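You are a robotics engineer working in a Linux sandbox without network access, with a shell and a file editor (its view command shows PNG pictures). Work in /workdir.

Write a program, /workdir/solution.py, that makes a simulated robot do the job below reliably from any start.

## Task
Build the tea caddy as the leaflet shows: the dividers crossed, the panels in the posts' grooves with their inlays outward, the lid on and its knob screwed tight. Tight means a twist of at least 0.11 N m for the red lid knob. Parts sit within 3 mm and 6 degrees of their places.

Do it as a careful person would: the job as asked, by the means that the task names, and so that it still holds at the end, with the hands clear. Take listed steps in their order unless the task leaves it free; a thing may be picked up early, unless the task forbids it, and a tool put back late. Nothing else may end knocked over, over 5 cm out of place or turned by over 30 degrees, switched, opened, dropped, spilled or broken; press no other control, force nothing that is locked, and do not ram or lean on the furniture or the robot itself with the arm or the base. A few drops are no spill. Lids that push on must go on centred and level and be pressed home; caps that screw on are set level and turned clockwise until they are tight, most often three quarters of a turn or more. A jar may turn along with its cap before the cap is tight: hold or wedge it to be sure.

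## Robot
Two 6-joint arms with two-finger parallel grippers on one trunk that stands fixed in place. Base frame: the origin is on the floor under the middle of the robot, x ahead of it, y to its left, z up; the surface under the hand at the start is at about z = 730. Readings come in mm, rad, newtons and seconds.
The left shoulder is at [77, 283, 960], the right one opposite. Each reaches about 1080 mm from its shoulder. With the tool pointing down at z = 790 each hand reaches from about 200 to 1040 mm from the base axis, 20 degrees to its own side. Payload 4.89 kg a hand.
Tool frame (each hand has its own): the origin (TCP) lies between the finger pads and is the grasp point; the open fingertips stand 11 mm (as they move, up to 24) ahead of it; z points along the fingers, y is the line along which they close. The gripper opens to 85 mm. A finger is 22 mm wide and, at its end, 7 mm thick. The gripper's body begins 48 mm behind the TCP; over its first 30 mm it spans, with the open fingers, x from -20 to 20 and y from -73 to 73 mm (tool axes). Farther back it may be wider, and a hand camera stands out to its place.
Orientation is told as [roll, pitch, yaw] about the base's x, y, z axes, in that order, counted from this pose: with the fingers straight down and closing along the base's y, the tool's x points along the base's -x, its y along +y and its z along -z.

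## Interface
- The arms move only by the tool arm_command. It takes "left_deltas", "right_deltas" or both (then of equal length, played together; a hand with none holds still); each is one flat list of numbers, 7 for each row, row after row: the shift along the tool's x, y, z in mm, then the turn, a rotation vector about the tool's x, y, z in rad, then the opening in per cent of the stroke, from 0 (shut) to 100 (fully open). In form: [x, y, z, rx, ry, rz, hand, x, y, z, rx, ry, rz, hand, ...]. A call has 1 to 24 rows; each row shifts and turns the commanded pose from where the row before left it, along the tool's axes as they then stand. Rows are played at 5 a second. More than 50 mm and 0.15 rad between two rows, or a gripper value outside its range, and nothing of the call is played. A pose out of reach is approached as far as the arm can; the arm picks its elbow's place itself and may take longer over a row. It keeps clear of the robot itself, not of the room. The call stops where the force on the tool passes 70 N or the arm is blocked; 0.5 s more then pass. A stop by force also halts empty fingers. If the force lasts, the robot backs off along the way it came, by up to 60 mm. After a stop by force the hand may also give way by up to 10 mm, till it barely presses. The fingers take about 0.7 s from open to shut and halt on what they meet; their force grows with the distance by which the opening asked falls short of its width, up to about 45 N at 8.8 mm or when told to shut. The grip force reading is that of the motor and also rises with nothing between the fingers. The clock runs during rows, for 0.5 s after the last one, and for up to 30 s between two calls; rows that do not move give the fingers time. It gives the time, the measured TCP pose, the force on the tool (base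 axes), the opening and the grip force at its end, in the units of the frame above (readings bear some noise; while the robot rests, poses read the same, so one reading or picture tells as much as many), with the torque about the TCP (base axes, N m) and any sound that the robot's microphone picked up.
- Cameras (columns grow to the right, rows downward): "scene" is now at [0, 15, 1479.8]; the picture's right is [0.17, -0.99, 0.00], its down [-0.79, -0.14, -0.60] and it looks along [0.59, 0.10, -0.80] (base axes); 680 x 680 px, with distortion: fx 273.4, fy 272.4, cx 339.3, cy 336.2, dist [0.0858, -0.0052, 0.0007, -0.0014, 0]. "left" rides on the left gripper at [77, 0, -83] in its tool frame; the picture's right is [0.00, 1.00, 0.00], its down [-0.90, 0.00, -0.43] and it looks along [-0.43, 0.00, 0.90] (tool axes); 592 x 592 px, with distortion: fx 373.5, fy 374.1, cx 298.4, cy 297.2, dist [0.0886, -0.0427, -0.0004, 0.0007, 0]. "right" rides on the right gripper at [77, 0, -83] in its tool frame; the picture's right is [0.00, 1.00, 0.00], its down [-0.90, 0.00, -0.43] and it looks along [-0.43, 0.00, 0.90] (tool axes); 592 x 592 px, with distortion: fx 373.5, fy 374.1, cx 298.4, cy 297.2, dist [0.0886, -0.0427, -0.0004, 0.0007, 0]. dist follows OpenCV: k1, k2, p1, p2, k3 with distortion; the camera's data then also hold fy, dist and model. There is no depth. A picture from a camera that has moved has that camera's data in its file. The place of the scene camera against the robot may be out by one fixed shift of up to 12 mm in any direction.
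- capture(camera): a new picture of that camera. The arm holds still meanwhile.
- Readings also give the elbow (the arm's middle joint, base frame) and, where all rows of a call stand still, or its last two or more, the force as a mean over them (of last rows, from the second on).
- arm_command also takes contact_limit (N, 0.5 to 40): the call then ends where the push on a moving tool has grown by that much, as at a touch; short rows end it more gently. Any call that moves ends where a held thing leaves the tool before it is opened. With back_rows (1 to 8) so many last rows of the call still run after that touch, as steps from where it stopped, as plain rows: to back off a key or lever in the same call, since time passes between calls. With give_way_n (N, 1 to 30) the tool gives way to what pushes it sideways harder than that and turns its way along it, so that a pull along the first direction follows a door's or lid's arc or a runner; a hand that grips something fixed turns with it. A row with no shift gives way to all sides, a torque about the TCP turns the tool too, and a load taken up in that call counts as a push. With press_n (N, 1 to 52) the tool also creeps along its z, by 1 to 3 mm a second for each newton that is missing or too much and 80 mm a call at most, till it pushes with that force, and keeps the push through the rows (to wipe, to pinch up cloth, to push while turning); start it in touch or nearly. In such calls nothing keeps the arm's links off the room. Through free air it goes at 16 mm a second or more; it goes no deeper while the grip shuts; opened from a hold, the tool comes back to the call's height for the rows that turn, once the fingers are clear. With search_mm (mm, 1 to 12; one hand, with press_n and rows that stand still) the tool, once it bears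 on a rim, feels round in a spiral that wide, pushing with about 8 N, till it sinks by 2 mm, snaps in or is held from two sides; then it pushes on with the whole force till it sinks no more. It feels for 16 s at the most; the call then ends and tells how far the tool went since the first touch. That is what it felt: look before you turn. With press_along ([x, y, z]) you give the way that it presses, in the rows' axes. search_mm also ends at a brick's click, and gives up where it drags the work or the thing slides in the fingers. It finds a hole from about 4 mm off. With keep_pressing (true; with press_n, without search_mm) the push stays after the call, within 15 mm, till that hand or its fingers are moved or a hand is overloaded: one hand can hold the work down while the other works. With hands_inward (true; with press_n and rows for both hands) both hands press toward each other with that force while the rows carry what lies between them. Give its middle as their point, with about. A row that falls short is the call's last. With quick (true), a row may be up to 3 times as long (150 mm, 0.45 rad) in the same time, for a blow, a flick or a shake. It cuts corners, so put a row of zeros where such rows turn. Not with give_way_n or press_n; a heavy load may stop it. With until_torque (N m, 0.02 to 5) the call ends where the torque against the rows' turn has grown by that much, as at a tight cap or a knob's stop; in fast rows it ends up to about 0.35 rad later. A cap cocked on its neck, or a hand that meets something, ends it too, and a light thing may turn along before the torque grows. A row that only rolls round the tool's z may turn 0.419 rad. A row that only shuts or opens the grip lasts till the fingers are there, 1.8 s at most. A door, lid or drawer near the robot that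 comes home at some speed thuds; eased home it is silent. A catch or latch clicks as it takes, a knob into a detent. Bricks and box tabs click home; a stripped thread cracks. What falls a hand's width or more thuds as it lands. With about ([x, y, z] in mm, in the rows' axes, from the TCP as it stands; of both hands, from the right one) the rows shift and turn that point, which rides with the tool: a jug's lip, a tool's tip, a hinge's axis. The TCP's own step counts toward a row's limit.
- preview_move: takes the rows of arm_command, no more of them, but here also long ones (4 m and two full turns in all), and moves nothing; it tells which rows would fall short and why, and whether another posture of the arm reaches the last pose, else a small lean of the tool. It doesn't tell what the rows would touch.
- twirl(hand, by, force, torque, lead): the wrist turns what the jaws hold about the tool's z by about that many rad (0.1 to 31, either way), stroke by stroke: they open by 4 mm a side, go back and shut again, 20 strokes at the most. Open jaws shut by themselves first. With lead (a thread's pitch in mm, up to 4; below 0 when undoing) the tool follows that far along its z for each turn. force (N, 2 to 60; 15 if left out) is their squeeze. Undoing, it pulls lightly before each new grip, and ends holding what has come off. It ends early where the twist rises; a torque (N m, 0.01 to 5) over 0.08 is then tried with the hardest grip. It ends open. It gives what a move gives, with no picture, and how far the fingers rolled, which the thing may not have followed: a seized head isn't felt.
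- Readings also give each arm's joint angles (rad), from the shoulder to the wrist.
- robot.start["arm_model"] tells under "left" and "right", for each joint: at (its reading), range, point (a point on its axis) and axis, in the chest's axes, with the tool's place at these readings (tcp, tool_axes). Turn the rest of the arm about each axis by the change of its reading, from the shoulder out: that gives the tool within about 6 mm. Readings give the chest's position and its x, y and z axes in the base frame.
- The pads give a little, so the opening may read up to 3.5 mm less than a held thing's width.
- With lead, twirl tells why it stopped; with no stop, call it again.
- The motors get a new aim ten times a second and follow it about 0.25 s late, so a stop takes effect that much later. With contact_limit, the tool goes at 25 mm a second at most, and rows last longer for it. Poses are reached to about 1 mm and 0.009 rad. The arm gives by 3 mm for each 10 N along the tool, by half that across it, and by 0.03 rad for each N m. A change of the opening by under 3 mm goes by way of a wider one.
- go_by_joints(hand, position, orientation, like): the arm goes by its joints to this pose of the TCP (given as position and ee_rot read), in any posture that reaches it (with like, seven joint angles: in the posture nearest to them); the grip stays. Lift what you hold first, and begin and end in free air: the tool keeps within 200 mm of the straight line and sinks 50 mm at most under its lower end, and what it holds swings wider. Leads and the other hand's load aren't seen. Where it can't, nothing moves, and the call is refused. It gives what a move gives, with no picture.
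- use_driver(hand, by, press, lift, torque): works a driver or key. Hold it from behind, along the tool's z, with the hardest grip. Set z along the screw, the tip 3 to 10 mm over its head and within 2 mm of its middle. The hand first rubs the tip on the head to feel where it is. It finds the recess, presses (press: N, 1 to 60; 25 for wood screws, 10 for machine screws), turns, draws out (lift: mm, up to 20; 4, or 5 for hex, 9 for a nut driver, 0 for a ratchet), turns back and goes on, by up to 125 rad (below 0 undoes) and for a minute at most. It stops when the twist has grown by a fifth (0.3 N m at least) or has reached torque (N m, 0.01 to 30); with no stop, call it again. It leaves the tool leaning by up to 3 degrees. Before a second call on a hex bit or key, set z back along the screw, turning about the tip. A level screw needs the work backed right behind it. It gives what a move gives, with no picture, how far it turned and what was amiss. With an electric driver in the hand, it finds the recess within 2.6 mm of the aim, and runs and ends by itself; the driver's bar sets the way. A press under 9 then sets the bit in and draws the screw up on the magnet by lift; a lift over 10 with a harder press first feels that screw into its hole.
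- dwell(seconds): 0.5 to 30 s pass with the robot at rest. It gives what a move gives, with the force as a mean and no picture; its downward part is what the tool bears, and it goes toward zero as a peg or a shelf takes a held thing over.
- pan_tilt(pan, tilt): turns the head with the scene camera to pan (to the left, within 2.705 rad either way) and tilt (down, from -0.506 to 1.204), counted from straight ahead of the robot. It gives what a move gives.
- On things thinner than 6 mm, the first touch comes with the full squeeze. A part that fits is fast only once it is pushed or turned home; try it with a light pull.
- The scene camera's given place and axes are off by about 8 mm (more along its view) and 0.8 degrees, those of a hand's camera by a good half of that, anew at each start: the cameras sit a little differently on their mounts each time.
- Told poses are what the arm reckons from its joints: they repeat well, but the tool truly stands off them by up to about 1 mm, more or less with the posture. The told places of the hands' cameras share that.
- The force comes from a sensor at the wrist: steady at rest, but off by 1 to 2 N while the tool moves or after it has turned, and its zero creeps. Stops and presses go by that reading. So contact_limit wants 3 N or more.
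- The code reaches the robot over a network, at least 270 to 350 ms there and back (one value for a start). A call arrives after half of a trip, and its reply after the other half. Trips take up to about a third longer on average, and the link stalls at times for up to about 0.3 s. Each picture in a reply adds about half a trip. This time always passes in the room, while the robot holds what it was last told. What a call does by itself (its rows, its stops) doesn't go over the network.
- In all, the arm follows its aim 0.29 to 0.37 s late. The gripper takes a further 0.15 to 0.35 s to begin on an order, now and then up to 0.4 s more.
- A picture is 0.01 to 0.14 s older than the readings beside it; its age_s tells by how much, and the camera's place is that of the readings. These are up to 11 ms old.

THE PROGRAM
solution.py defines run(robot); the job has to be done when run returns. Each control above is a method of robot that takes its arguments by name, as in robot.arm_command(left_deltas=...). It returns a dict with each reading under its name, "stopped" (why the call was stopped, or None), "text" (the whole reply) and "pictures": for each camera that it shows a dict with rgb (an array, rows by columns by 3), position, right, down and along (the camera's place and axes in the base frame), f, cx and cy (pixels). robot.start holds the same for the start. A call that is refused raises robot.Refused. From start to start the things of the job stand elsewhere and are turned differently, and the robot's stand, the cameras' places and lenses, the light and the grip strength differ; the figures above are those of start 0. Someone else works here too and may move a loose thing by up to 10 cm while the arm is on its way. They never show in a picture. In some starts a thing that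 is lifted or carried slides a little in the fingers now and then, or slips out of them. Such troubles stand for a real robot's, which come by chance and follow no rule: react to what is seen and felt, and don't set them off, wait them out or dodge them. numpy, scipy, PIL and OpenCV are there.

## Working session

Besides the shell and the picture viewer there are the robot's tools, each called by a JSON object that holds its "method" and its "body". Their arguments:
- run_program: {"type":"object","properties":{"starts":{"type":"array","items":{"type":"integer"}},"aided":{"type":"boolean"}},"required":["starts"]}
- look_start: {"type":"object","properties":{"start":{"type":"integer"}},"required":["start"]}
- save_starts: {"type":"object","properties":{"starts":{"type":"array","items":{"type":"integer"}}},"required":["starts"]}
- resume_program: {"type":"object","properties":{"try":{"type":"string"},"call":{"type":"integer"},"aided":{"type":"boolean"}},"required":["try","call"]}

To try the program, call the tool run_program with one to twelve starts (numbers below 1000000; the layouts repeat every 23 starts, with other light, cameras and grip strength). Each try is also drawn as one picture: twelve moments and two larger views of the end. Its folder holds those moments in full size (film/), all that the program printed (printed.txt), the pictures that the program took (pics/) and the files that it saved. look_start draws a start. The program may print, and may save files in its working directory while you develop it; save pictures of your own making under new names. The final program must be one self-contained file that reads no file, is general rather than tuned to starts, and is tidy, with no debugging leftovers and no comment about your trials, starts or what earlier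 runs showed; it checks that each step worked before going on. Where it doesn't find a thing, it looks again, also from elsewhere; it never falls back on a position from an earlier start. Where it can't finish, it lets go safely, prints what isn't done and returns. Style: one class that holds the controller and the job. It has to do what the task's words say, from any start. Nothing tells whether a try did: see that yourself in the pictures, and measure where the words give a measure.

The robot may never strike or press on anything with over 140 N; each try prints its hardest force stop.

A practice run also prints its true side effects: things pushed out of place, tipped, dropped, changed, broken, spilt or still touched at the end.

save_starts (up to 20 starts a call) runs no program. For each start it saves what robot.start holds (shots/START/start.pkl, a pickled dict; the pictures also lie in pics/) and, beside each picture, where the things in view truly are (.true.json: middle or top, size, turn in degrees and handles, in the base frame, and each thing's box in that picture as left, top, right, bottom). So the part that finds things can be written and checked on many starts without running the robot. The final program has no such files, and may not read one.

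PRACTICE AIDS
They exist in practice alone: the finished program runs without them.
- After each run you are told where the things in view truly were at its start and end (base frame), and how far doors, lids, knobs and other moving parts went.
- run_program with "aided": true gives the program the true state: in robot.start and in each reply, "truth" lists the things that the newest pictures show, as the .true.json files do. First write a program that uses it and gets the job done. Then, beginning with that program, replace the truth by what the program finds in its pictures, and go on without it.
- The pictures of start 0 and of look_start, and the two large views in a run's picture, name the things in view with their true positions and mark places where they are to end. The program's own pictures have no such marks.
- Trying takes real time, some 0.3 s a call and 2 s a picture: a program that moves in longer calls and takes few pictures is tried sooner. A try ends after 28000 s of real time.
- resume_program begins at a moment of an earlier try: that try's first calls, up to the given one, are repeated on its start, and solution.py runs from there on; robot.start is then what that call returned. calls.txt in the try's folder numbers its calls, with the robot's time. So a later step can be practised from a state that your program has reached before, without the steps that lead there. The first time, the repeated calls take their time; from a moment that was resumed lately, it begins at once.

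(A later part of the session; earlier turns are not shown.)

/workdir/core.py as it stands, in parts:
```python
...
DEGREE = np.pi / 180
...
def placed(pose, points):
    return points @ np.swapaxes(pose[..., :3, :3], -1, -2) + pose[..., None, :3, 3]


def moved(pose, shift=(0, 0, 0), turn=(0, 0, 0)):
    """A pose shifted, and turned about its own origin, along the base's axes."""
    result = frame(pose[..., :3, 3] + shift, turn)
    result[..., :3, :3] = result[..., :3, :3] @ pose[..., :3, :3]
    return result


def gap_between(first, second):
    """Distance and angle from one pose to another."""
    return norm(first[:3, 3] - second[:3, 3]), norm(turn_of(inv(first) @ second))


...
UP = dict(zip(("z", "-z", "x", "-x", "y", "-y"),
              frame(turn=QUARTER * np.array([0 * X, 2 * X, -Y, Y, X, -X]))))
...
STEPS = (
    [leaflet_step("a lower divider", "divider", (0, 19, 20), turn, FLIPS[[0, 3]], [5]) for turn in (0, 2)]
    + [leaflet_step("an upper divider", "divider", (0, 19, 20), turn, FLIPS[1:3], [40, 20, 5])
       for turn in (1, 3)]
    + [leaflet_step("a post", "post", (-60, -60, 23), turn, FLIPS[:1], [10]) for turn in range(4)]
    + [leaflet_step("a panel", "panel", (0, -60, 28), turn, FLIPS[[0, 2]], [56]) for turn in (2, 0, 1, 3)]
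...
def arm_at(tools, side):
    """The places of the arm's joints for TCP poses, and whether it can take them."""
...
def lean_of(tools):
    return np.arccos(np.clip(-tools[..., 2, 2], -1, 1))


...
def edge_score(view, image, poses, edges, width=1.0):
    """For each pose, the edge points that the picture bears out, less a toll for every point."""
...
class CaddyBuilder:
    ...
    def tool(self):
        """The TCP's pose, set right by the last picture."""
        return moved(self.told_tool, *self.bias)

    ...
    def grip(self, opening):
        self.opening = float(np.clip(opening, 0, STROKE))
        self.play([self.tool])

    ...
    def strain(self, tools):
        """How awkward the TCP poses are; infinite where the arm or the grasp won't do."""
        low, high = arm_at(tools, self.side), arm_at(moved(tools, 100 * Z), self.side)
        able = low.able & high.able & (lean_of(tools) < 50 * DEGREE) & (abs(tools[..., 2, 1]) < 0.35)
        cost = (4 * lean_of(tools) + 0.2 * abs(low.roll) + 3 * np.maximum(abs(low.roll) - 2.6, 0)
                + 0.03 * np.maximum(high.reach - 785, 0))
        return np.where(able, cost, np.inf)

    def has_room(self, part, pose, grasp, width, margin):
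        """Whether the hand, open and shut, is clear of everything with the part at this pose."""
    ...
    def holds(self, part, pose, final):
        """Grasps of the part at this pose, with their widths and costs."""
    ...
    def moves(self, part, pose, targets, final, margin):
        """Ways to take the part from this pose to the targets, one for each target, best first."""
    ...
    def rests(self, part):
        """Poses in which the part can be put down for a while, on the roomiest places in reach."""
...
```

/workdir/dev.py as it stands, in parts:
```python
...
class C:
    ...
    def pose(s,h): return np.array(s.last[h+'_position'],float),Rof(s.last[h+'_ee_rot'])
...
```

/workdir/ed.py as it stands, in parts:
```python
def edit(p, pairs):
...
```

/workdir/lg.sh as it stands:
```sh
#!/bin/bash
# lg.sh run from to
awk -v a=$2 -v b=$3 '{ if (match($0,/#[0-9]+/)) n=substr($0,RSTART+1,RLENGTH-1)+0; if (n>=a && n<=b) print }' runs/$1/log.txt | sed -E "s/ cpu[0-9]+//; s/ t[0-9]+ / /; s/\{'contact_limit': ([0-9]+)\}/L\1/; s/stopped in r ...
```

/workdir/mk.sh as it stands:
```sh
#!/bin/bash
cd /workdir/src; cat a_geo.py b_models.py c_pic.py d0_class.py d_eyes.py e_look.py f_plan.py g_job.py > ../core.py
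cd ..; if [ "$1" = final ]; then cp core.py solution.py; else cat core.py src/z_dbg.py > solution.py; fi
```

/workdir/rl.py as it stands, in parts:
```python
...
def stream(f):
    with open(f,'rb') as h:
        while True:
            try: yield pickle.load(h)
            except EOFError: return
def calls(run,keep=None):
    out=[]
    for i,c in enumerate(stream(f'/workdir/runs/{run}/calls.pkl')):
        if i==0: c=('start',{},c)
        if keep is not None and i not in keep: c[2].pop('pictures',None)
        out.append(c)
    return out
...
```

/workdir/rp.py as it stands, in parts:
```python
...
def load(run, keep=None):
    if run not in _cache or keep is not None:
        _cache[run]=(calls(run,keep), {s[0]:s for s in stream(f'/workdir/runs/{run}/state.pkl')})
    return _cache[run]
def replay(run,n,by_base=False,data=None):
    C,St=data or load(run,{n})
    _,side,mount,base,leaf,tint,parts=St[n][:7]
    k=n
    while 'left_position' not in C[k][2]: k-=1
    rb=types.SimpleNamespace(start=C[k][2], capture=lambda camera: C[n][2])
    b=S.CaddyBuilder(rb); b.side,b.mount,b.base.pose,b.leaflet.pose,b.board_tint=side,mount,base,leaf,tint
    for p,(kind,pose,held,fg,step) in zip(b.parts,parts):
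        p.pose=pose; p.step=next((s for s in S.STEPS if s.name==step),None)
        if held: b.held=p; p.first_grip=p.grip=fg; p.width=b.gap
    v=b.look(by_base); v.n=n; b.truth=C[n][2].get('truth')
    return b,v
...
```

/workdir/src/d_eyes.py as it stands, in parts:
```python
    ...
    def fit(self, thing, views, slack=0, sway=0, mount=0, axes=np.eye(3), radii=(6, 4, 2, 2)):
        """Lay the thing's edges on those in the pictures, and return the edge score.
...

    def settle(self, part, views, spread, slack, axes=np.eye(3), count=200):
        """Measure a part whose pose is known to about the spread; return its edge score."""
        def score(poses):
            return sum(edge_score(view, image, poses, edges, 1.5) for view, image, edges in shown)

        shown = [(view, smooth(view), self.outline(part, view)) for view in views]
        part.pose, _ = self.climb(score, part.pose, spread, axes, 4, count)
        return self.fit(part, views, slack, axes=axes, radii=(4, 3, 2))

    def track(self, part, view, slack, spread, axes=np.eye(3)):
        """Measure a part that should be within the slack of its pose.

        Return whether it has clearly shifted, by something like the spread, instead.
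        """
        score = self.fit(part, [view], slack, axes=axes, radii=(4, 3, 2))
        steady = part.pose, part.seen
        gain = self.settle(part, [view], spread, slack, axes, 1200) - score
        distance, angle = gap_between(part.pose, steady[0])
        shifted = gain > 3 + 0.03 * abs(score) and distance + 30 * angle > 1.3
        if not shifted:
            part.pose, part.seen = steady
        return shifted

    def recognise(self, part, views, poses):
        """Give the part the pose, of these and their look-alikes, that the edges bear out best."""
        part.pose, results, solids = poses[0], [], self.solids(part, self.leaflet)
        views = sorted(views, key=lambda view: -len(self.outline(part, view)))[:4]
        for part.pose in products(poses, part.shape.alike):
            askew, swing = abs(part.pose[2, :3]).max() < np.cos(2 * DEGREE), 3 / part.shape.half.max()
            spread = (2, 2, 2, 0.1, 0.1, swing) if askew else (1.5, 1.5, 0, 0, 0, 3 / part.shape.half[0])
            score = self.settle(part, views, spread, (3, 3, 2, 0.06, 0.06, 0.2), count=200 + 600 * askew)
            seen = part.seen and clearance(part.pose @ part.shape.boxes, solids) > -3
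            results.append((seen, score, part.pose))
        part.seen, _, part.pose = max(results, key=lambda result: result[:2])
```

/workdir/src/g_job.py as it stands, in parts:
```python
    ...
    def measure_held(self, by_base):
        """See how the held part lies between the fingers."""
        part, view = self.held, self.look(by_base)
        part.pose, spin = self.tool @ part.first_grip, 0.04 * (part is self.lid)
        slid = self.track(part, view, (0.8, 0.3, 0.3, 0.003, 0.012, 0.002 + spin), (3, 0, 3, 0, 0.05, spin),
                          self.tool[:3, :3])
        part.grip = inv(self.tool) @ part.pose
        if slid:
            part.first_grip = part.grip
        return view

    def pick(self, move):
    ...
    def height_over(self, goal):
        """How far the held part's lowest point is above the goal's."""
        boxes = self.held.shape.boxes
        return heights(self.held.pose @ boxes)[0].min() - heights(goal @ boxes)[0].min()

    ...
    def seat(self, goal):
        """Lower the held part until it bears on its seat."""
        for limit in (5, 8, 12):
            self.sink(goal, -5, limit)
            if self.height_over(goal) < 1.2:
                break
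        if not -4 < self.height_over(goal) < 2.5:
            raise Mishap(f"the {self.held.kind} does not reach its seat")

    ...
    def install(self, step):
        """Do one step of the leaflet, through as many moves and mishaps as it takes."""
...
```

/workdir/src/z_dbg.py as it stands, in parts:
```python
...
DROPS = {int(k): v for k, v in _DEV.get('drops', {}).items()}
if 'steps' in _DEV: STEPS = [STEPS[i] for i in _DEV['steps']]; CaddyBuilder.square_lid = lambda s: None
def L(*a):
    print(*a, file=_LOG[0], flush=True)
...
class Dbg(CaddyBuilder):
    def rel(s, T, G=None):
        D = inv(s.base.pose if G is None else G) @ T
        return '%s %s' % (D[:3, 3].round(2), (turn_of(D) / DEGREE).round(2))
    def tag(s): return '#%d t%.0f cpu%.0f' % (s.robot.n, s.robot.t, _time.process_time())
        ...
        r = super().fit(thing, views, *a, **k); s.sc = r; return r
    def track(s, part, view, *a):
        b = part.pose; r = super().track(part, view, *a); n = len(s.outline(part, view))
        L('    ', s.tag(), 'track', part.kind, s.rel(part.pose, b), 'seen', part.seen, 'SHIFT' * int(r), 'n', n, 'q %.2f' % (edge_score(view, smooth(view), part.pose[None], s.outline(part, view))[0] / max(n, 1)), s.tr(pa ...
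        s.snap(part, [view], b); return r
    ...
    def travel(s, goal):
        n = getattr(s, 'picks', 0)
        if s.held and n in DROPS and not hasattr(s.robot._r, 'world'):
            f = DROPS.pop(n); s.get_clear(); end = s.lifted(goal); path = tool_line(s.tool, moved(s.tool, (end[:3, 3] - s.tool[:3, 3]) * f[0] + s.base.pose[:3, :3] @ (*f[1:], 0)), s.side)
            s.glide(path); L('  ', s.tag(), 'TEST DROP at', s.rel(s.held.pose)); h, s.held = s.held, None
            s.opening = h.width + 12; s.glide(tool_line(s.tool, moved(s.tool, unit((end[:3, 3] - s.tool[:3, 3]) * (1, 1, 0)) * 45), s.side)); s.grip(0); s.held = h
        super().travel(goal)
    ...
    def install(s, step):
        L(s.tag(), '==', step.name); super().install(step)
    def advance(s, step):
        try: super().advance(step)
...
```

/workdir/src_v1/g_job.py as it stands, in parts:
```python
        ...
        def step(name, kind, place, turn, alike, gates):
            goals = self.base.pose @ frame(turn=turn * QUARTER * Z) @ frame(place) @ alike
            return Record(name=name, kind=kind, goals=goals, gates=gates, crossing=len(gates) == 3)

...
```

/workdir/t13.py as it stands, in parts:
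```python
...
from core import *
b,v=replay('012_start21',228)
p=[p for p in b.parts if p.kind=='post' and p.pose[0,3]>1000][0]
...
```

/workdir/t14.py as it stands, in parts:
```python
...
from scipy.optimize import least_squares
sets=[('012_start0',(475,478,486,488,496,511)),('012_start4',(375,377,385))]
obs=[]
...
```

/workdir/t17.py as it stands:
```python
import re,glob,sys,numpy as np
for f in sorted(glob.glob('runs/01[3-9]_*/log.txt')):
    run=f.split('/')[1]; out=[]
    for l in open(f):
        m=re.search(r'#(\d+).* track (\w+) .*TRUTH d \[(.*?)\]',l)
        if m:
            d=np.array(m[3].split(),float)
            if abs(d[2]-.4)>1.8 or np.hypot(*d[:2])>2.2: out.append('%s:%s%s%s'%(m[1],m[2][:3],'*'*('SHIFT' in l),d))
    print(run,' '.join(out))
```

```bash
cd /workdir; cp -r src src_v3; cat > e.py <<'E'
from ed import edit
edit('d_eyes.py', [(('    def track(self', '    def recognise('), '''    def track(self, part, view, slack, spread, axes=np.eye(3), ceiling=np.inf):
        """Measure a part that should be within the slack of its pose.

        Return whether it has clearly shifted instead, by something like the spread and with its
        middle no higher than the ceiling.
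        """
        score = self.fit(part, [view], slack, axes=axes, radii=(4, 3, 2))
        steady = part.pose, part.seen
        gain = self.settle(part, [view], spread, slack, axes, 1200, ceiling) - score
        distance, angle = gap_between(part.pose, steady[0])
        shifted = gain > 3 + 0.03 * abs(score) and distance + 30 * angle > 1.3 and part.pose[2, 3] < ceiling
        if not shifted:
            part.pose, part.seen = steady
        return shifted

'''),
('''axes=np.eye(3), count=200):
        """Measure a part whose pose is known to about the spread; return its edge score."""
        def score(poses):
            return sum(edge_score(view, image, poses, edges, 1.5) for view, image, edges in shown)
''','''axes=np.eye(3), count=200, ceiling=np.inf):
        """Measure a part whose pose is known to about the spread; return its edge score."""
        def score(poses):
            total = sum(edge_score(view, image, poses, edges, 1.5) for view, image, edges in shown)
            return np.where(poses[:, 2, 3] < ceiling, total, -np.inf)
''')])
edit('g_job.py', [('''        """See how the held part lies between the fingers."""''','''        """See how the held part lies between the fingers: it may have slid down, but not up."""'''),
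('''                          self.tool[:3, :3])
        part.grip = inv(self.tool) @ part.pose
        if slid:
            part.first_grip = part.grip
''','''                          self.tool[:3, :3], placed(self.tool, part.taken_at[None])[0, 2] + 1.5)
        part.grip = inv(self.tool) @ part.pose
        if slid:
            part.first_grip = part.grip
'''),
('''        part.first_grip = part.grip

    def approach''','''        part.first_grip, part.taken_at = part.grip, part.grip[:3, 3]

    def approach'''),
('if not -4 < self.height_over(goal) < 2.5:','if not -4.5 < self.height_over(goal) < 6:')])
edit('z_dbg.py', [('''        n = getattr(s, 'picks', 0)
''','''        n = getattr(s, 'stepno', -1)
'''),
('''        L(s.tag(), '==', step.name); super().install(step)
''','''        s.stepno = next(i for i, t in enumerate(ALL) if t is step); L(s.tag(), '==', s.stepno, step.name)
        try: super().install(step)
        except Mishap as e:
            if not _DEV: raise
            print('SKIP', e); L(s.tag(), 'GAVE UP'); s.astray = None
            if s.held: raise
'''),
("if 'steps' in _DEV:", "ALL = STEPS\nif 'steps' in _DEV:"),
("def track(s, part, view, *a):","def track(s, part, view, *a):")])
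E
python3 e.py && ./mk.sh && cat > dev.json <<'E'
{"50": {"drops": {"0":[0.35,0,0], "4":[0.6,0,0], "8":[0.5,0,0], "12":[0.5,0,0], "13":[0.5,0,0]}},
 "53": {"drops": {"1":[1,0,0], "5":[1,0,0], "9":[1,0,0], "12":[1,0,0], "13":[1,0,0]}},
 "51": {"drops": {"2":[0.85,0,0], "6":[0.8,0,0], "10":[0.8,0,0], "13":[0.85,0,0]}},
 "55": {"drops": {"0":[0.05,0,0], "7":[0.1,0,0], "8":[0.05,0,0], "12":[0.75,0,0]}},
 "58": {"drops": {"0":[0.65,0,0], "2":[1,0,0], "11":[0.3,0,0], "13":[0.1,0,0]}},
 "57": {"drops": {"1":[0.45,0,0], "4":[1,-30,30], "10":[1,0,0], "12":[0.9,0,0]}}}
E
sed -i 's/if held: b.held=p; p.first_grip=p.grip=fg; p.width=b.gap/if held: b.held=p; p.first_grip=p.grip=fg; p.width=b.gap; p.taken_at=fg[:3,3]/' rp.py
cat > t18.py <<'E'
from rp import *
for run,ns in (('013_start24',[337]),('013_start27',[60,239,312,340]),('013_start33',[308]),('013_start44',[80]),('012_start4',[166,238,257]),('012_start21',[77])):
    D=load(run,set(ns))
    for n in ns:
        b,v=replay(run,n,True,D); p=b.held; g=p.grip; b.measure_held(True); print(run,n,p.kind,rel(p.grip,g))
E
python3 t18.py
```

```text
013_start24 337 panel [-0.11 -0.16  0.05] [-0.03  0.21 -0.01]
013_start27 60 divider [ 0.22  0.1  -2.03] [ 0.02  0.17 -0.08]
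013_start27 239 post [-0.03  0.81 -4.3 ] [-0.12  0.03 -0.01]
013_start27 312 panel [ 0.15 -0.08  0.09] [ 0.02  0.04 -0.  ]
013_start27 340 panel [-0.52 -0.08  0.03] [ 0.1   0.   -0.05]
013_start33 308 panel [0.26 0.04 0.08] [ 0.02  0.13 -0.01]
013_start44 80 divider [-0.32 -0.16  0.03] [ 0.1   0.44 -0.01]
012_start4 166 post [-0.23  0.36 -4.32] [-0.3  -0.04  0.01]
012_start4 238 post [-0.21  0.85 -3.27] [-0.53 -0.1   0.01]
012_start4 257 panel [-0.08  0.05 -4.14] [-0.06 -0.26  0.08]
012_start21 77 divider [-0.04  0.12  2.76] [-0.12 -0.19 -0.04]
```

{"method": "run_program", "body": {"starts": [50,53,51,55,58,57], "aided": true}}

```text
start 50: the program ran to its end; ended at 921 s after 425 calls; force stops 0; side effects: none; picture: runs/014_start50/film.png
truly, at the start (base frame, mm): grooved corner post middle [858.0, 64.0, 772.0], turned -118.0 degrees; inlaid side panel middle [824.0, 371.0, 767.0], turned -135.0 degrees; slotted divider middle [923.0, 470.0, 759.0], turned -135.0 degrees; grooved corner post middle [632.0, 304.0, 763.0], turned -64.0 degrees; inlaid side panel middle [872.0, 323.0, 767.0], turned -135.0 degrees; slotted divider middle [971.0, 422.0, 759.0], turned -135.0 degrees; grooved corner post middle [522.0, -58.0, 772.0], turned -74.0 degrees; inlaid side panel middle [920.0, 275.0, 767.0], turned -135.0 degrees; slotted divider middle [1019.0, 374.0, 759.0], turned -135.0 degrees; grooved corner post middle [467.0, -25.0, 772.0], turned 35.0 degrees; inlaid side panel middle [968.0, 227.0, 767.0], turned -135.0 degrees; slotted divider middle [1067.0, 326.0, 759.0], turned -135.0 degrees; veneered caddy lid middle [694.0, -92.0, 756.0], turned 48.0 degrees; red lid knob middle [437.0, -106.0, 745.0], turned -164.0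 degrees; caddy base middle [739.0, 194.0, 749.0], turned -135.0 degrees; caddy parts board middle [767.0, 166.0, 740.0], turned -135.0 degrees
truly, at the end (base frame, mm): grooved corner post middle [739.0, 280.0, 778.0], turned -135.0 degrees; grooved corner post middle [654.0, 195.0, 778.0], turned -45.0 degrees; inlaid side panel middle [697.0, 238.0, 783.0], turned -135.0 degrees; inlaid side panel middle [695.0, 153.0, 783.0], turned -46.0 degrees; grooved corner post middle [738.0, 110.0, 778.0], turned 45.0 degrees; veneered caddy lid middle [739.0, 194.0, 822.0], turned 45.0 degrees; red lid knob middle [739.0, 194.0, 848.0], turned -138.0 degrees; rough oak board middle [679.0, -651.0, 791.0], turned 45.0 degrees
The caddy is built.

start 53: the program ran to its end; ended at 980 s after 450 calls; force stops 0; side effects: none; picture: runs/014_start53/film.png
truly, at the start (base frame, mm): grooved corner post middle [930.0, -575.0, 763.0], turned 127.0 degrees; inlaid side panel middle [895.0, -270.0, 767.0], turned -180.0 degrees; slotted divider middle [1035.0, -270.0, 759.0], turned -180.0 degrees; grooved corner post middle [799.0, -207.0, 763.0], turned -49.0 degrees; inlaid side panel middle [895.0, -338.0, 767.0], turned -180.0 degrees; slotted divider middle [1035.0, -338.0, 759.0], turned -180.0 degrees; grooved corner post middle [556.0, -462.0, 772.0], turned -84.0 degrees; inlaid side panel middle [895.0, -406.0, 767.0], turned -180.0 degrees; slotted divider middle [1035.0, -406.0, 759.0], turned -180.0 degrees; grooved corner post middle [645.0, -202.0, 763.0], turned 163.0 degrees; inlaid side panel middle [895.0, -474.0, 767.0], turned -180.0 degrees; slotted divider middle [1035.0, -474.0, 759.0], turned -180.0 degrees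; veneered caddy lid middle [329.0, -302.0, 756.0], turned 110.0 degrees; red lid knob middle [435.0, -464.0, 754.0], turned -6.0 degrees; caddy leaflet middle [662.0, -722.0, 863.0], turned 180.0 degrees; caddy base middle [710.0, -335.0, 749.0], turned -180.0 degrees
truly, at the end (base frame, mm): inlaid side panel middle [650.0, -333.0, 783.0], turned -91.0 degrees; slotted divider middle [710.0, -315.0, 775.0], turned 179.0 degrees; grooved corner post middle [649.0, -394.0, 778.0], turned 1.0 degrees; inlaid side panel middle [711.0, -274.0, 783.0], turned 179.0 degrees; slotted divider middle [709.0, -353.0, 775.0], turned 179.0 degrees; grooved corner post middle [650.0, -274.0, 778.0], turned -90.0 degrees; inlaid side panel middle [770.0, -334.0, 783.0], turned 89.0 degrees; slotted divider middle [729.0, -334.0, 775.0], turned 89.0 degrees; grooved corner post middle [771.0, -275.0, 778.0], turned 180.0 degrees; veneered caddy lid middle [711.0, -334.0, 822.0], turned 180.0 degrees; red lid knob middle [711.0, -334.0, 848.0], turned 27.0 degrees; caddy base middle [710.0, -334.0, 749.0], turned 180.0 degrees; caddy parts board middle [710.0, -375.0, 740.0], turned -180.0 degrees
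a lower divider: the divider slipped out of the fingers
The caddy is built.

start 51: the program ran to its end; ended at 961 s after 423 calls; force stops 0; side effects: none; picture: runs/014_start51/film.png
truly, at the start (base frame, mm): grooved corner post middle [631.0, 255.0, 763.0], turned 167.0 degrees; inlaid side panel middle [824.0, 371.0, 767.0], turned -135.0 degrees; slotted divider middle [923.0, 470.0, 759.0], turned -135.0 degrees; grooved corner post middle [567.0, 156.0, 772.0], turned 35.0 degrees; inlaid side panel middle [872.0, 323.0, 767.0], turned -135.0 degrees; slotted divider middle [971.0, 422.0, 759.0], turned -135.0 degrees; grooved corner post middle [576.0, 244.0, 763.0], turned 88.0 degrees; inlaid side panel middle [920.0, 275.0, 767.0], turned -135.0 degrees; slotted divider middle [1019.0, 374.0, 759.0], turned -135.0 degrees; grooved corner post middle [490.0, 64.0, 772.0], turned 122.0 degrees; inlaid side panel middle [968.0, 227.0, 767.0], turned -135.0 degrees; slotted divider middle [1067.0, 326.0, 759.0], turned -135.0 degrees; veneered caddy lid middle [619.0, -103.0, 756.0], turned 9.0 degrees; red lid knob middle [474.0, 9.0, 754.0], turned -88.0 degrees; caddy base middle [739.0, 194.0, 749.0], turned -135.0 degrees
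truly, at the end (base frame, mm): grooved corner post middle [739.0, 280.0, 778.0], turned -135.0 degrees; grooved corner post middle [654.0, 195.0, 778.0], turned -45.0 degrees; inlaid side panel middle [695.0, 237.0, 783.0], turned -135.0 degrees; grooved corner post middle [739.0, 109.0, 778.0], turned 45.0 degrees; inlaid side panel middle [697.0, 151.0, 783.0], turned -45.0 degrees; veneered caddy lid middle [738.0, 195.0, 822.0], turned 45.0 degrees; red lid knob middle [738.0, 195.0, 848.0], turned -68.0 degrees; rough oak board middle [679.0, -651.0, 791.0], turned 45.0 degrees
The caddy is built.

start 55: the program ran to its end; ended at 1185 s after 541 calls; force stops 0; side effects: none; picture: runs/014_start55/film.png
truly, at the start (base frame, mm): grooved corner post middle [760.0, -78.0, 763.0], turned -18.0 degrees; inlaid side panel middle [824.0, 371.0, 767.0], turned -135.0 degrees; slotted divider middle [923.0, 470.0, 759.0], turned -135.0 degrees; grooved corner post middle [899.0, 58.0, 763.0], turned -172.0 degrees; inlaid side panel middle [872.0, 323.0, 767.0], turned -135.0 degrees; slotted divider middle [971.0, 422.0, 759.0], turned -135.0 degrees; grooved corner post middle [713.0, 363.0, 763.0], turned -29.0 degrees; inlaid side panel middle [920.0, 275.0, 767.0], turned -135.0 degrees; slotted divider middle [1019.0, 374.0, 759.0], turned -135.0 degrees; grooved corner post middle [611.0, 219.0, 772.0], turned 136.0 degrees; inlaid side panel middle [968.0, 227.0, 767.0], turned -135.0 degrees; slotted divider middle [1067.0, 326.0, 759.0], turned -135.0 degrees; veneered caddy lid middle [585.0, 64.0, 756.0], turned -21.0 degrees; red lid knob middle [480.0, -13.0, 754.0], turned -129.0 degrees; caddy leaflet middle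 [951.0, -92.0, 863.0], turned -136.0 degrees; caddy base middle [739.0, 194.0, 749.0], turned -135.0 degrees
truly, at the end (base frame, mm): grooved corner post middle [654.0, 195.0, 778.0], turned -44.0 degrees; inlaid side panel middle [697.0, 237.0, 783.0], turned -136.0 degrees; grooved corner post middle [739.0, 109.0, 778.0], turned 45.0 degrees; grooved corner post middle [739.0, 279.0, 778.0], turned -135.0 degrees; inlaid side panel middle [697.0, 152.0, 783.0], turned -46.0 degrees; veneered caddy lid middle [739.0, 194.0, 822.0], turned 45.0 degrees; red lid knob middle [739.0, 194.0, 848.0], turned -110.0 degrees; rough oak board middle [679.0, -651.0, 791.0], turned 45.0 degrees
a panel: the panel slipped out of the fingers
a panel: the panel slipped out of the fingers
The caddy is built.

start 58: the program ran to its end; ended at 889 s after 415 calls; force stops 0; side effects: none; picture: runs/014_start58/film.png
truly, at the start (base frame, mm): grooved corner post middle [573.0, 219.0, 763.0], turned 40.0 degrees; inlaid side panel middle [824.0, 371.0, 767.0], turned -135.0 degrees; slotted divider middle [923.0, 470.0, 759.0], turned -135.0 degrees; grooved corner post middle [879.0, 45.0, 763.0], turned -119.0 degrees; inlaid side panel middle [872.0, 323.0, 767.0], turned -135.0 degrees; slotted divider middle [971.0, 422.0, 759.0], turned -135.0 degrees; grooved corner post middle [707.0, 372.0, 763.0], turned 37.0 degrees; inlaid side panel middle [920.0, 275.0, 767.0], turned -135.0 degrees; slotted divider middle [1019.0, 374.0, 759.0], turned -135.0 degrees; grooved corner post middle [578.0, 154.0, 772.0], turned -25.0 degrees; inlaid side panel middle [968.0, 227.0, 767.0], turned -135.0 degrees; slotted divider middle [1067.0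, 326.0, 759.0], turned -135.0 degrees; veneered caddy lid middle [669.0, -58.0, 756.0], turned 31.0 degrees; red lid knob middle [421.0, 4.0, 754.0], turned -119.0 degrees; caddy base middle [739.0, 194.0, 749.0], turned -135.0 degrees; caddy leaflet middle [931.0, -122.0, 863.0], turned -140.0 degrees
truly, at the end (base frame, mm): grooved corner post middle [739.0, 109.0, 778.0], turned 45.0 degrees; inlaid side panel middle [696.0, 152.0, 783.0], turned -45.0 degrees; grooved corner post middle [654.0, 195.0, 778.0], turned -45.0 degrees; inlaid side panel middle [697.0, 237.0, 783.0], turned -136.0 degrees; grooved corner post middle [740.0, 279.0, 778.0], turned -135.0 degrees; veneered caddy lid middle [739.0, 195.0, 822.0], turned 45.0 degrees; red lid knob middle [739.0, 195.0, 848.0], turned -93.0 degrees; rough oak board middle [679.0, -651.0, 791.0], turned 45.0 degrees
The caddy is built.

start 57: the program ran to its end; ended at 937 s after 450 calls; force stops 0; side effects: none; picture: runs/014_start57/film.png
truly, at the start (base frame, mm): grooved corner post middle [497.0, -493.0, 772.0], turned -11.0 degrees; inlaid side panel middle [895.0, -270.0, 767.0], turned -180.0 degrees; slotted divider middle [1035.0, -270.0, 759.0], turned -180.0 degrees; grooved corner post middle [518.0, -390.0, 772.0], turned 94.0 degrees; inlaid side panel middle [895.0, -338.0, 767.0], turned -180.0 degrees; slotted divider middle [1035.0, -338.0, 759.0], turned -180.0 degrees; grooved corner post middle [571.0, -562.0, 763.0], turned -104.0 degrees; inlaid side panel middle [895.0, -406.0, 767.0], turned -180.0 degrees; slotted divider middle [1035.0, -406.0, 759.0], turned -180.0 degrees; grooved corner post middle [856.0, -370.0, 772.0], turned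 -84.0 degrees; inlaid side panel middle [895.0, -474.0, 767.0], turned -180.0 degrees; slotted divider middle [1035.0, -474.0, 759.0], turned -180.0 degrees; veneered caddy lid middle [488.0, -266.0, 756.0], turned 91.0 degrees; red lid knob middle [459.0, -422.0, 754.0], turned 81.0 degrees; caddy leaflet middle [603.0, -721.0, 863.0], turned -172.0 degrees; caddy parts board middle [710.0, -375.0, 740.0], turned -180.0 degrees
truly, at the end (base frame, mm): grooved corner post middle [649.0, -394.0, 778.0], turned 0.0 degrees; inlaid side panel middle [650.0, -333.0, 783.0], turned -91.0 degrees; slotted divider middle [710.0, -315.0, 775.0], turned 180.0 degrees; grooved corner post middle [771.0, -275.0, 778.0], turned 179.0 degrees; inlaid side panel middle [709.0, -274.0, 783.0], turned 180.0 degrees; slotted divider middle [710.0, -353.0, 775.0], turned 180.0 degrees; grooved corner post middle [650.0, -274.0, 778.0], turned -91.0 degrees; slotted divider middle [729.0, -335.0, 775.0], turned 90.0 degrees; inlaid side panel middle [709.0, -394.0, 783.0], turned -1.0 degrees; veneered caddy lid middle [711.0, -334.0, 822.0], turned 0.0 degrees; red lid knob middle [711.0, -334.0, 848.0], turned 100.0 degrees; caddy leaflet middle [603.0, -721.0, 863.0], turned -172.0 degrees; caddy base middle [710.0, -334.0, 749.0], turned 179.0 degrees; caddy parts board middle [710.0, -375.0, 740.0], turned -180.0 degrees
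The caddy is built.
```

```bash
cd /workdir; for s in 50 53 51 55 58 57; do echo "=== $s"; grep -E "MISHAP|TEST|DRAG|plan |END|stock|GAVE|Traceback" runs/014_start$s/log.txt | cut -c1-200; done; ls runs/014_start50; python3 t17.py | grep 014
```

```text
=== 50
#31 t51 cpu20 stock: missing [] leaflet [ 61.24 290.1 ]
#425 t921 cpu46 END []
=== 53
#31 t52 cpu20 stock: missing [] leaflet [ 50.22 297.69]
   #37 t88 cpu21 MISHAP Mishap('the divider slipped out of the fingers')
#450 t980 cpu48 END []
=== 51
#31 t52 cpu19 stock: missing [] leaflet [ 38.61 299.24]
#423 t961 cpu47 END []
=== 55
#31 t51 cpu21 stock: missing [] leaflet [ 51.04 256.91]
   #335 t650 cpu45 MISHAP Mishap('the panel slipped out of the fingers')
   #375 t732 cpu49 plan False 0s
   #375 t732 cpu49 DRAG panel [-179.4    93.35   -5.45] [-105.84   -0.14   -0.42]
   #391 t780 cpu50 MISHAP Mishap('the panel slipped out of the fingers')
#541 t1185 cpu63 END []
=== 58
#31 t54 cpu20 stock: missing [] leaflet [ 72.98 265.51]
#415 t889 cpu46 END []
=== 57
#31 t50 cpu20 stock: missing [] leaflet [115.11 296.83]
#450 t936 cpu48 END []
calls.pkl
calls.txt
film
film.png
fits.pkl
log.txt
pics
printed.txt
solution.py
state.pkl
014_start50 
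014_start51 
014_start53 202:pos[ 0.4 -1.   2.2] 299:pan[ 0.2 -0.2  8. ]
014_start55 
014_start57 33:div[-0.2  1.   2.6] 66:div[-0.9 -0.1  2.3] 68:div[-0.4  1.   2.6] 84:div[-0.6  0.2  2.5] 90:div[-0.6  0.2  3. ] 92:div[-1.4 -0.1  2.6] 99:div[-1.  -0.1  2.4] 101:div[-0.3  1.   2.7] 117:div[-0.   0.6  2.3] 123:div[-1.1  0.7  3.1] 126:div[-0.2  0.5  2.9] 143:div[-0.3  0.6  2.4] 145:div[-0.   0.8  2.6] 161:div[-1.1  0.5  2.4] 167:div[-0.9  0.5  3. ] 170:div[-0.2  0.2  2.8] 181:div[-0.2 -0.   2.5] 193:pos[-1.   0.7  3.7] 196:pos[-0.8  0.4  3.2] 206:pos[-0.6  0.4  2.5] 228:pos[-0.7  0.8  2.4] 240:pos[-1.2  0.1  3.3] 243:pos[-1.   0.5  2.6] 253:pos[-0.5  0.6  2.3] 259:pos[-0.4  0.9  2.4] 266:pos[-1.3  0.4  2.7] 269:pos[-1.   0.5  2.8] 276:pos[-1.2  0.1  2.5] 283:pos[-1.3 -0.2  3. ] 290:pos[-0.4 -0.   2.3] 311:pan[-0.8  0.2  2.3] 319:pan[-1.  -0.   2.6] 322:pan[-0.6  0.5  2.9] 333:pan[-1.   0.3  2.5] 354:pan[-0.9  0.7  2.4] 362:pan[-0.4  0.7  2.7] 365:pan[-0.9  0.4  2.5] 373:pan*[-1.3  0.6  4. ] 398:lid[-0.9  0.4  2.7] 428:kno[-0.8  0.6  2.2]
014_start58 
```

```bash
cd /workdir; ./lg.sh 014_start53 31 50 190; echo; ./lg.sh 014_start53 295 308 190; echo; ./lg.sh 014_start55 328 425 190; grep -m1 calib runs/014_start57/log.txt; grep -m1 calib runs/014_start53/log.txt
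```

```text
#31 calib [710.66 -335.26 756.12] [0. 0. 179.93] [0.8 -2.1 1.16 -5.01 -3.94 -3.07] sway [0.18 0.14 0.15 0.38 0.83 0.48]
 #31 recognise lid 1 [380.94 -32.28 0.02] [0.11 0.05 -70.2] up [-0. 0. 1.] seen True TRUTH d [0.8 -0.5 0.1] yaw 110.0 tilt 0
 #31 recognise panel 2 [-184.82 71.03 12.04] [0.34 -0.01 -0.15] up [0. 0.01 1.] seen True TRUTH d [0.4 -0.5 1.2] yaw -180.0 tilt 0
 #31 recognise panel 1 [-184.94 3.16 11.83] [0.09 0.03 -0.12] up [-0. 0. 1.] seen True TRUTH d [0.6 -0.7 1.] yaw -180.0 tilt 0
 #31 recognise panel 2 [-184.64 -64.79 11.73] [0.2 -0.07 -0.05] up [0. 0. 1.] seen True TRUTH d [0.4 -0.7 0.8] yaw -180.0 tilt 0
 #31 recognise panel 2 [-184.79 138.91 11.93] [0.29 -0.05 -0.11] up [0. 0.01 1.] seen True TRUTH d [0.3 -0.4 1.1] yaw -180.0 tilt 0
 #31 recognise divider 2 [-324.64 138.98 4.18] [-179.67 0.04 0.12] up [-0. -0.01 -1.] seen True TRUTH d [0.1 -0.7 1.3] yaw -180.0 tilt 180
 #31 recognise divider 2 [-324.38 70.83 4.51] [-179.68 0.17 -0.05] up [0. -0.01 -1.] seen True TRUTH d [-0. -0.5 1.6] yaw -180.0 tilt 180
 #31 recognise divider 2 [-324.61 3.02 4.17] [0.12 0.07 -0.02] up [-0. 0. 1.] seen True TRUTH d [0.3 -0.7 1.3] yaw -180.0 tilt 0
 #31 recognise divider 2 [-324.72 -64.8 3.93] [0.19 0.13 0.01] up [-0. 0. 1.] seen True TRUTH d [0.5 -0.9 1.1] yaw -180.0 tilt 0
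 #31 recognise post 1 [64.92 -132.92 7.96] [-0.01 0.18 -16.84] up [-0. -0. 1.] seen True TRUTH d [0.9 -0.3 1.1] yaw 163.0 tilt 0
 #31 recognise post 1 [-89.02 -127.84 7.78] [0.18 0.07 131.45] up [0. 0. 1.] seen True TRUTH d [0.9 -0.5 0.9] yaw -49.0 tilt 0
 #31 recognise post 1 [-219.94 239.83 8.31] [0.11 0.59 -52.99] up [-0.01 -0. 1.] seen True TRUTH d [0.3 -0.4 1.4] yaw 127.0 tilt 0
 #31 recognise post 1 [153.8 127.08 16.63] [0.53 -0.34 95.63] up [0.01 0. 1.] seen True TRUTH d [0.7 -0.1 0.8] yaw -84.0 tilt 0
 #31 recognise knob 3 [274.82 129.6 -1.29] [-0.75 -0.03 -166.12] up [0.01 -0. 1.] seen True TRUTH d [0.7 -0.5 0.8] yaw -6.0 tilt 0
#31 stock: missing [] leaflet [50.22 297.69]
#31 == 0 a lower divider
 #31 pick divider [-324.61 3.02 4.17] [0.12 0.07 -0.02] REST [180. -42. 4.] [0. 0. 0.07] w 5.0 tcp [6. 0. 25.] lean 23>23 roll 3>1 reach 778>278
 #33 track divider [-0.65 -0.23 -0.11] [-0.09 0.08 0.08] seen True n 183 q 0.42 TRUTH d [0.9 -0.5 1.2] yaw -180.0 tilt 0
 #35 play 12 L7 F [0.3, 0.0, 0.7] gap 19.2 tool [-0.09 -0.4 0.04] [0. 0. 0.]
 #36 gap 4.8
 #37 MISHAP Mishap('the divider slipped out of the fingers')
 #41 recognise divider 5 [-324.58 2.82 3.89] [-0.3 0.07 0.05] up [-0. -0.01 1.] seen True TRUTH d [0.2 -0.5 1.] yaw -180.0 tilt 0
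 #41 pick divider [-324.58 2.82 3.89] [-0.3 0.07 0.05] REST [180. -42. 4.] [0. 0. 0.07] w 5.0 tcp [6. 0. 25.] lean 23>23 roll 3>1 reach 778>278
 #43 track divider [-0.34 -0.37 -0.1] [0.1 0.14 0.2] seen True n 180 q 0.43 TRUTH d [0.6 -0.1 0.9] yaw -180.0 tilt 0
 #45 play 11 L7 F [0.4, 0.4, -0.2] gap 18.9 tool [-0.32 0.2 -0.52] [0. -0.11 0.]
 #46 gap 4.8
 #49 play 27 L7 F [-0.1, -0.1, 0.8] TOUCH24 held [-0.02 -1.08 -0.3] [0.07 0.12 0.23]

 #295 gap 6.7
 #299 sway [0.31 0.21 -0.09 0.21 -0.25 1.3]
 #299 track panel [-0.9 0.06 -0.08] [-0.01 0.36 0.] seen True n 77 q 0.42 TRUTH d [0.2 -0.2 8.] yaw 0.0 tilt 1
 #300 align 1 [-0.25 0.02 74.64] [-0.42 0.05 0.01] foot [-0.27 -0.18] aim [0. 0.]
 #301 play 3 L7 F [1.0, 0.2, 0.2] gap 6.7 held [-0.08 0.02 60.33] [-0.42 -0.07 0.01]
 #302 sway [0.45 0.25 -0.35 0. -1.04 0.68]
 #302 track panel [-0.34 0.05 -7.36] [0.02 0.67 0.] seen True SHIFT n 79 q 0.47 TRUTH d [0.9 -0.3 0.7] yaw 0.0 tilt 1
 #306 align 4 [-1.05 0.53 58.44] [-0.35 -0.06 -0.06] foot [-1.02 0.36] aim [0. 0.]
 #308 play 25 L5 F [-0.5, -0.1, -0.7] gap 6.7 held [-0.25 0.33 1.54] [-0.35 -0.06 -0.06]

 #328 sway [-0.17 0.31 -0.28 0.05 -0.33 -1.]
 #328 track panel [-0.37 -0.34 0.03] [-0.01 -0.33 0.15] seen True n 74 q 0.55 TRUTH d [-0.1 0.5 -0.1] yaw -135.0 tilt 0
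 #328 check [-0.37 -0.34 0.03] [-0.01 -0.33 0.15] True
#328 == 10 a panel
 #328 pick panel [-184.75 70.75 12.28] [0.51 -0.1 -0.24] final w 7.0 tcp [0. 0. 35.] lean 1>0 roll -135>-33 reach 765>586
 #331 track panel [-0.48 0.22 -0.06] [-0.14 0.12 0.16] seen True n 101 q 0.42 TRUTH d [0.5 0.4 0.1] yaw -135.0 tilt 0
 #333 play 7 L7 F [-0.2, 0.8, 0.0] gap 20.8 tool [-0.13 0.29 -1.1] [0. -0. -0.]
 #334 gap 6.8
 #335 play 4 {} F [-0.8, 0.4, -0.2] gap 0.0 stopped in row 4 (left hand): the held thing left the tool; the comman tool [-0.35 -0.07 -0.4] [0. -0. -0.]
 #335 MISHAP Mishap('the panel slipped out of the fingers')
 #339 recognise panel 5 [-179.4 93.35 -5.45] [-105.84 -0.14 -0.42] up [0.01 -0.96 -0.27] seen True TRUTH d [0.2 0.4 -0.5] yaw -135.0 tilt 106
 #339 pick panel [-184.78 138.81 12.21] [0.53 0. -0.11] REST [440. 78. 3.] [0. 0. -89.99] w 7.0 tcp [4. 0. 34.] lean 15>15 roll 51>-1 reach 785>553
 #341 track panel [-0.18 0.18 -0.09] [-0.34 -0.16 0.03] seen True n 122 q 0.42 TRUTH d [0.4 0.1 0.] yaw -135.0 tilt 0
 #343 play 8 L7 F [-0.6, -0.2, 0.6] gap 20.8 tool [0.44 0.28 -0.53] [-0. -0. 0.]
 #344 gap 6.8
 #348 play 30 L7 F [-0.3, -0.3, 0.4] TOUCH4 held [0.68 0.79 0.14] [0.06 0.22 -0.09]
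 #355 recognise panel 2 [441.72 78.04 2.65] [0.29 -0.26 -90.2] up [-0. 0.01 1.] seen True TRUTH d [0.1 0.1 -0.4] yaw 135.0 tilt 0
 #355 pick panel [441.72 78.04 2.65] [0.29 -0.26 -90.2] final w 7.0 tcp [-0. -0. 35.] lean 0>0 roll -1>147 reach 619>586
 #357 track panel [0.04 0.23 -0.15] [-0.16 0.01 0.09] seen True n 98 q 0.44 TRUTH d [-0.1 0. -0.6] yaw 135.0 tilt 0
 #359 play 9 L7 F [0.7, 0.8, 0.1] gap 21.2 tool [-0.28 -0.14 0.1] [0. 0.06 -0.]
 #360 gap 6.8
 #364 sway [0.13 0.24 -0.24 0.08 -1.48 -1.49]
 #364 track panel [0.23 0.02 0.03] [-0.04 0.03 -0.04] seen True n 95 q 0.47 TRUTH d [0.4 0.3 -0.8] yaw -45.0 tilt 0
 #365 align 1 [0.24 0.04 76.06] [-0.18 0.34 0.26] foot [0.07 -0.05] aim [0. 0.]
 #366 play 4 L7 F [0.3, 1.5, 0.5] gap 6.8 held [-0.25 -0.17 61.76] [-0.18 0.34 0.26]
 #367 sway [0.03 0.38 -0.31 -0.19 -0.96 -0.22]
 #367 track panel [0.2 0.04 0.03] [-0.01 -0.02 -0.03] seen True n 95 q 0.47 TRUTH d [0.6 0.2 0.] yaw -45.0 tilt 0
 #368 align 1 [0.08 0.04 57.83] [0.29 0.05 0.17] foot [0.06 0.19] aim [0. 0.]
 #370 play 25 L5 F [0.2, 0.2, 1.2] gap 6.8 held [-0.06 0.47 0.93] [0.29 0.05 0.17]
 #371 play 6 L5 F [-0.2, 0.0, -0.4] TOUCH6 held [-0.2 0.47 -0.17] [0.29 0.05 0.17]
 #371 seated [-0.2 0.47 -0.17] [0.29 0.05 0.17]
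 #375 sway [-0.24 0.32 -0.66 -1.58 0.16 0.15]
 #375 track panel [-0.35 0.66 0.1] [-0.1 -0.04 0.11] seen True n 78 q 0.53 TRUTH d [0.1 0.9 -0.] yaw -45.0 tilt 0
 #375 check [-0.35 0.66 0.1] [-0.1 -0.04 0.11] True
#375 == 11 a panel
 #375 plan False 0s
 #375 DRAG panel [-179.4 93.35 -5.45] [-105.84 -0.14 -0.42]
 #377 play 23 L4 F [1.2, 0.0, 0.2] TOUCH20 tool [-0.16 -0.05 -12.6] [0.06 0. -0.11]
 #379 dragged to [-149.4 93.35 -5.45] [-105.84 -0.14 -0.42]
 #383 recognise panel 4 [-151.59 94.6 -5.97] [-104.69 -0.54 0.45] up [-0. -0.97 -0.25] seen True TRUTH d [0.4 -0.1 -1.1] yaw -134.0 tilt 105
 #383 pick panel [-151.59 94.6 -5.97] [-104.69 -0.54 0.45] REST [360. 58. -12.5] [-69.28 -69.29 69.29] w 56.0 tcp [30. -22. -1.] lean 21>15 roll -125>-7 reach 776>686
 #385 track panel [0.02 0.19 -0.13] [-0. -0.13 0.03] seen True n 147 q 0.52 TRUTH d [0.3 -0. -1.2] yaw -134.0 tilt 105
 #387 play 17 L7 F [0.5, -0.9, 1.3] gap 70.4 tool [-0.68 -0.02 0.36] [-0. -0. -0.]
 #388 gap 56.0
 #391 play 28 L7 F [-0.9, 0.0, 0.4] gap 0.0 stopped in row 13 (left hand): the held thing left the tool; the comma tool [12.51 0.58 -47.06] [-0.06 0.23 0.]
 #391 MISHAP Mishap('the panel slipped out of the fingers')
 #396 recognise panel 4 [361.07 57.58 -12.65] [-69.53 -68.74 69.35] up [-0.01 -1. 0.] seen True TRUTH d [0.6 0.6 0.3] yaw -45.0 tilt 90
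 #396 pick panel [361.07 57.58 -12.65] [-69.53 -68.74 69.35] REST [360. 58. -12.5] [-69.28 -69.29 69.29] w 56.0 tcp [0. -19. 0.] lean 0>0 roll -8>-8 reach 589>587
 #398 track panel [0.04 0.21 0.01] [-0.02 -0.01 0.1] seen True n 167 q 0.49 TRUTH d [0.7 0.6 0.] yaw -45.0 tilt 90
 #400 play 15 L7 F [-0.7, 0.3, -1.2] gap 70.0 tool [-0.14 0.14 0.3] [0. 0. -0.]
 #401 gap 56.0
 #404 play 28 L7 F [0.8, -0.7, 1.0] TOUCH24 held [0.8 0.45 0.03] [0.23 -0.05 -0.06]
 #411 recognise panel 4 [359.89 58.81 -12.62] [-69.38 -69.08 69.66] up [-0.01 -1. 0.] seen True TRUTH d [0.3 0.6 0.3] yaw -45.0 tilt 90
 #411 pick panel [359.89 58.81 -12.62] [-69.38 -69.08 69.66] REST [-185. 139. 38.5] [0. -90. 0.] w 56.0 tcp [-11. -19. 0.] lean 45>45 roll -4>-41 reach 780>683
 #413 track panel [-0.19 0.12 -0.21] [-0.01 0.04 -0.05] seen True n 123 q 0.52 TRUTH d [0. 0.6 0.2] yaw -45.0 tilt 90
 #415 play 16 L7 F [0.2, -0.8, 0.0] gap 70.0 tool [-0.3 -0.08 0.98] [0. -0. 0.]
 #416 gap 56.0
 #419 track panel [-0.19 0.46 -0.02] [0. 0. -0.68] seen True n 100 q 0.48 TRUTH d [0.3 0.3 0.5] yaw 99.0 tilt 90
 #420 align 1 [90.4 0.12 -0.48] [-0.12 -0.08 -0.02] foot [90.44 0.06] aim [0. 0.]
 #421 play 16 L7 F [-0.5, 1.8, -0.1] gap 56.0 held [14.1 -0.1 -0.67] [-0.06 -0.08 -0.02]
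 #422 track panel [-0.27 0.62 0.02] [-0.02 -0.06 -0.64] seen True n 100 q 0.47 TRUTH d [0.7 0.7 0.] yaw -1.0 tilt 90
#13 t24 cpu1 calib [ 709.48 -334.16  757.39] [  0.     0.   179.97] [-1.84  3.97 -0.59 -0.57  0.59  7.26] sway [0.18 0.13 0.2  0.32 0.48 0.39]
#13 t25 cpu1 calib [ 710.61 -335.22  756.14] [  0.     0.   179.88] [ 0.69 -2.17  1.18 -5.19 -3.6  -2.05] sway [0.05 0.07 0.18 0.38 0.45 0.42]
```

```bash
cd /workdir; cat > t19.py <<'E'
from rp import *
from core import *
import time
run='014_start55'; D=load(run,{398})
b,v=replay(run,398,False,D)
p=[q for q in b.parts if q.kind=='panel' and not q.step][0]; print(rel(p.pose,b.base.pose))
goals=b.base.pose@STEPS[11].poses
R=b.rests(p); on=R[abs(R[:,2,0])>.7]; print(len(R),len(on))
for margin in (4,1.5):
    ms=list(b.moves(p,p.pose,on,False,margin)); print(margin,len(ms),[(rel(m.target,b.base.pose),round(m.cost,1)) for m in ms][:6])
g,w,c=b.holds(p,p.pose,False); u=np.argsort(c)[:np.isfinite(c).sum()]; print(len(u))
tools=on@g[u,None]; tot=b.strain(tools); print(np.isfinite(tot).sum())
for r,t in zip(*np.nonzero(np.isfinite(tot))):
    T=p.pose@g[u[r]]; print(g[u[r]][:3,3].round(), 'lean %.0f %.0f reach %.0f %.0f'%(lean_of(T)/DEGREE,lean_of(tools[r,t])/DEGREE,arm_at(T,1).reach,arm_at(moved(T,100*Z),1).reach), b.has_room(p,p.pose,g[u[r]],w[u[r]],1.5), b.has_room(p,on[t],g[u[r]],w[u[r]],1.5), rel(on[t],b.base.pose)) if r%3==0 and t<8 else 0
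E
python3 t19.py | head -50; python3 - <<'E'
from rl import *
for s in (50,53,51,55,58,57):
    c=next(stream(f'/workdir/runs/014_start{s}/calls.pkl')); print(s,c['left_position'],c['right_position'])
c=next(stream(f'/workdir/runs/013_start27/calls.pkl')); print(27,c['left_position'],c['right_position'], c.keys())
E
```

```text
[361.07  57.58 -12.65] [-69.53 -68.74  69.35]
192 16
4 0 []
1.5 0 []
32
28
[-11. -19.   0.] lean 45 45 reach 779 791 False True [-185.   -65.    38.5] [  0. -90.   0.]
[-11. -19.   0.] lean 45 45 reach 779 791 False True [-185.     3.    38.5] [  0. -90.   0.]
[-34. -19.   0.] lean 45 45 reach 756 768 False False [-185.   -65.    38.5] [  0. -90.   0.]
[-34. -19.   0.] lean 45 45 reach 756 768 False False [-185.     3.    38.5] [  0. -90.   0.]
50 [547.3, 356.0, 1056.1] [543.1, -138.6, 1081.3]
53 [557.4, -57.1, 1025.6] [397.5, -522.3, 1069.7]
51 [483.3, 362.7, 1034.5] [547.7, -121.9, 1029.5]
55 [543.7, 408.6, 1050.6] [609.9, -160.0, 1041.6]
58 [484.2, 410.6, 1019.5] [554.3, -80.8, 1030.4]
57 [465.8, -88.6, 1034.7] [503.8, -538.4, 1081.1]
27 [570.8, 302.2, 1051.7] [560.4, -224.8, 992.1] dict_keys(['stopped', 'text', 'time', 'left_position', 'left_ee_rot', 'left_force', 'left_wrist_torque', 'left_finger_gap', 'left_gripper_force', 'left_joint angles', 'left_elbow', 'right_position', 'right_ee_rot', 'right_force', 'right_wrist_torque', 'right_finger_gap', 'right_gripper_force', 'right_joint angles', 'right_elbow', 'chest position', 'chest axes', 'head pan, tilt', 'truth', 'pictures', 'arm_model'])
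```

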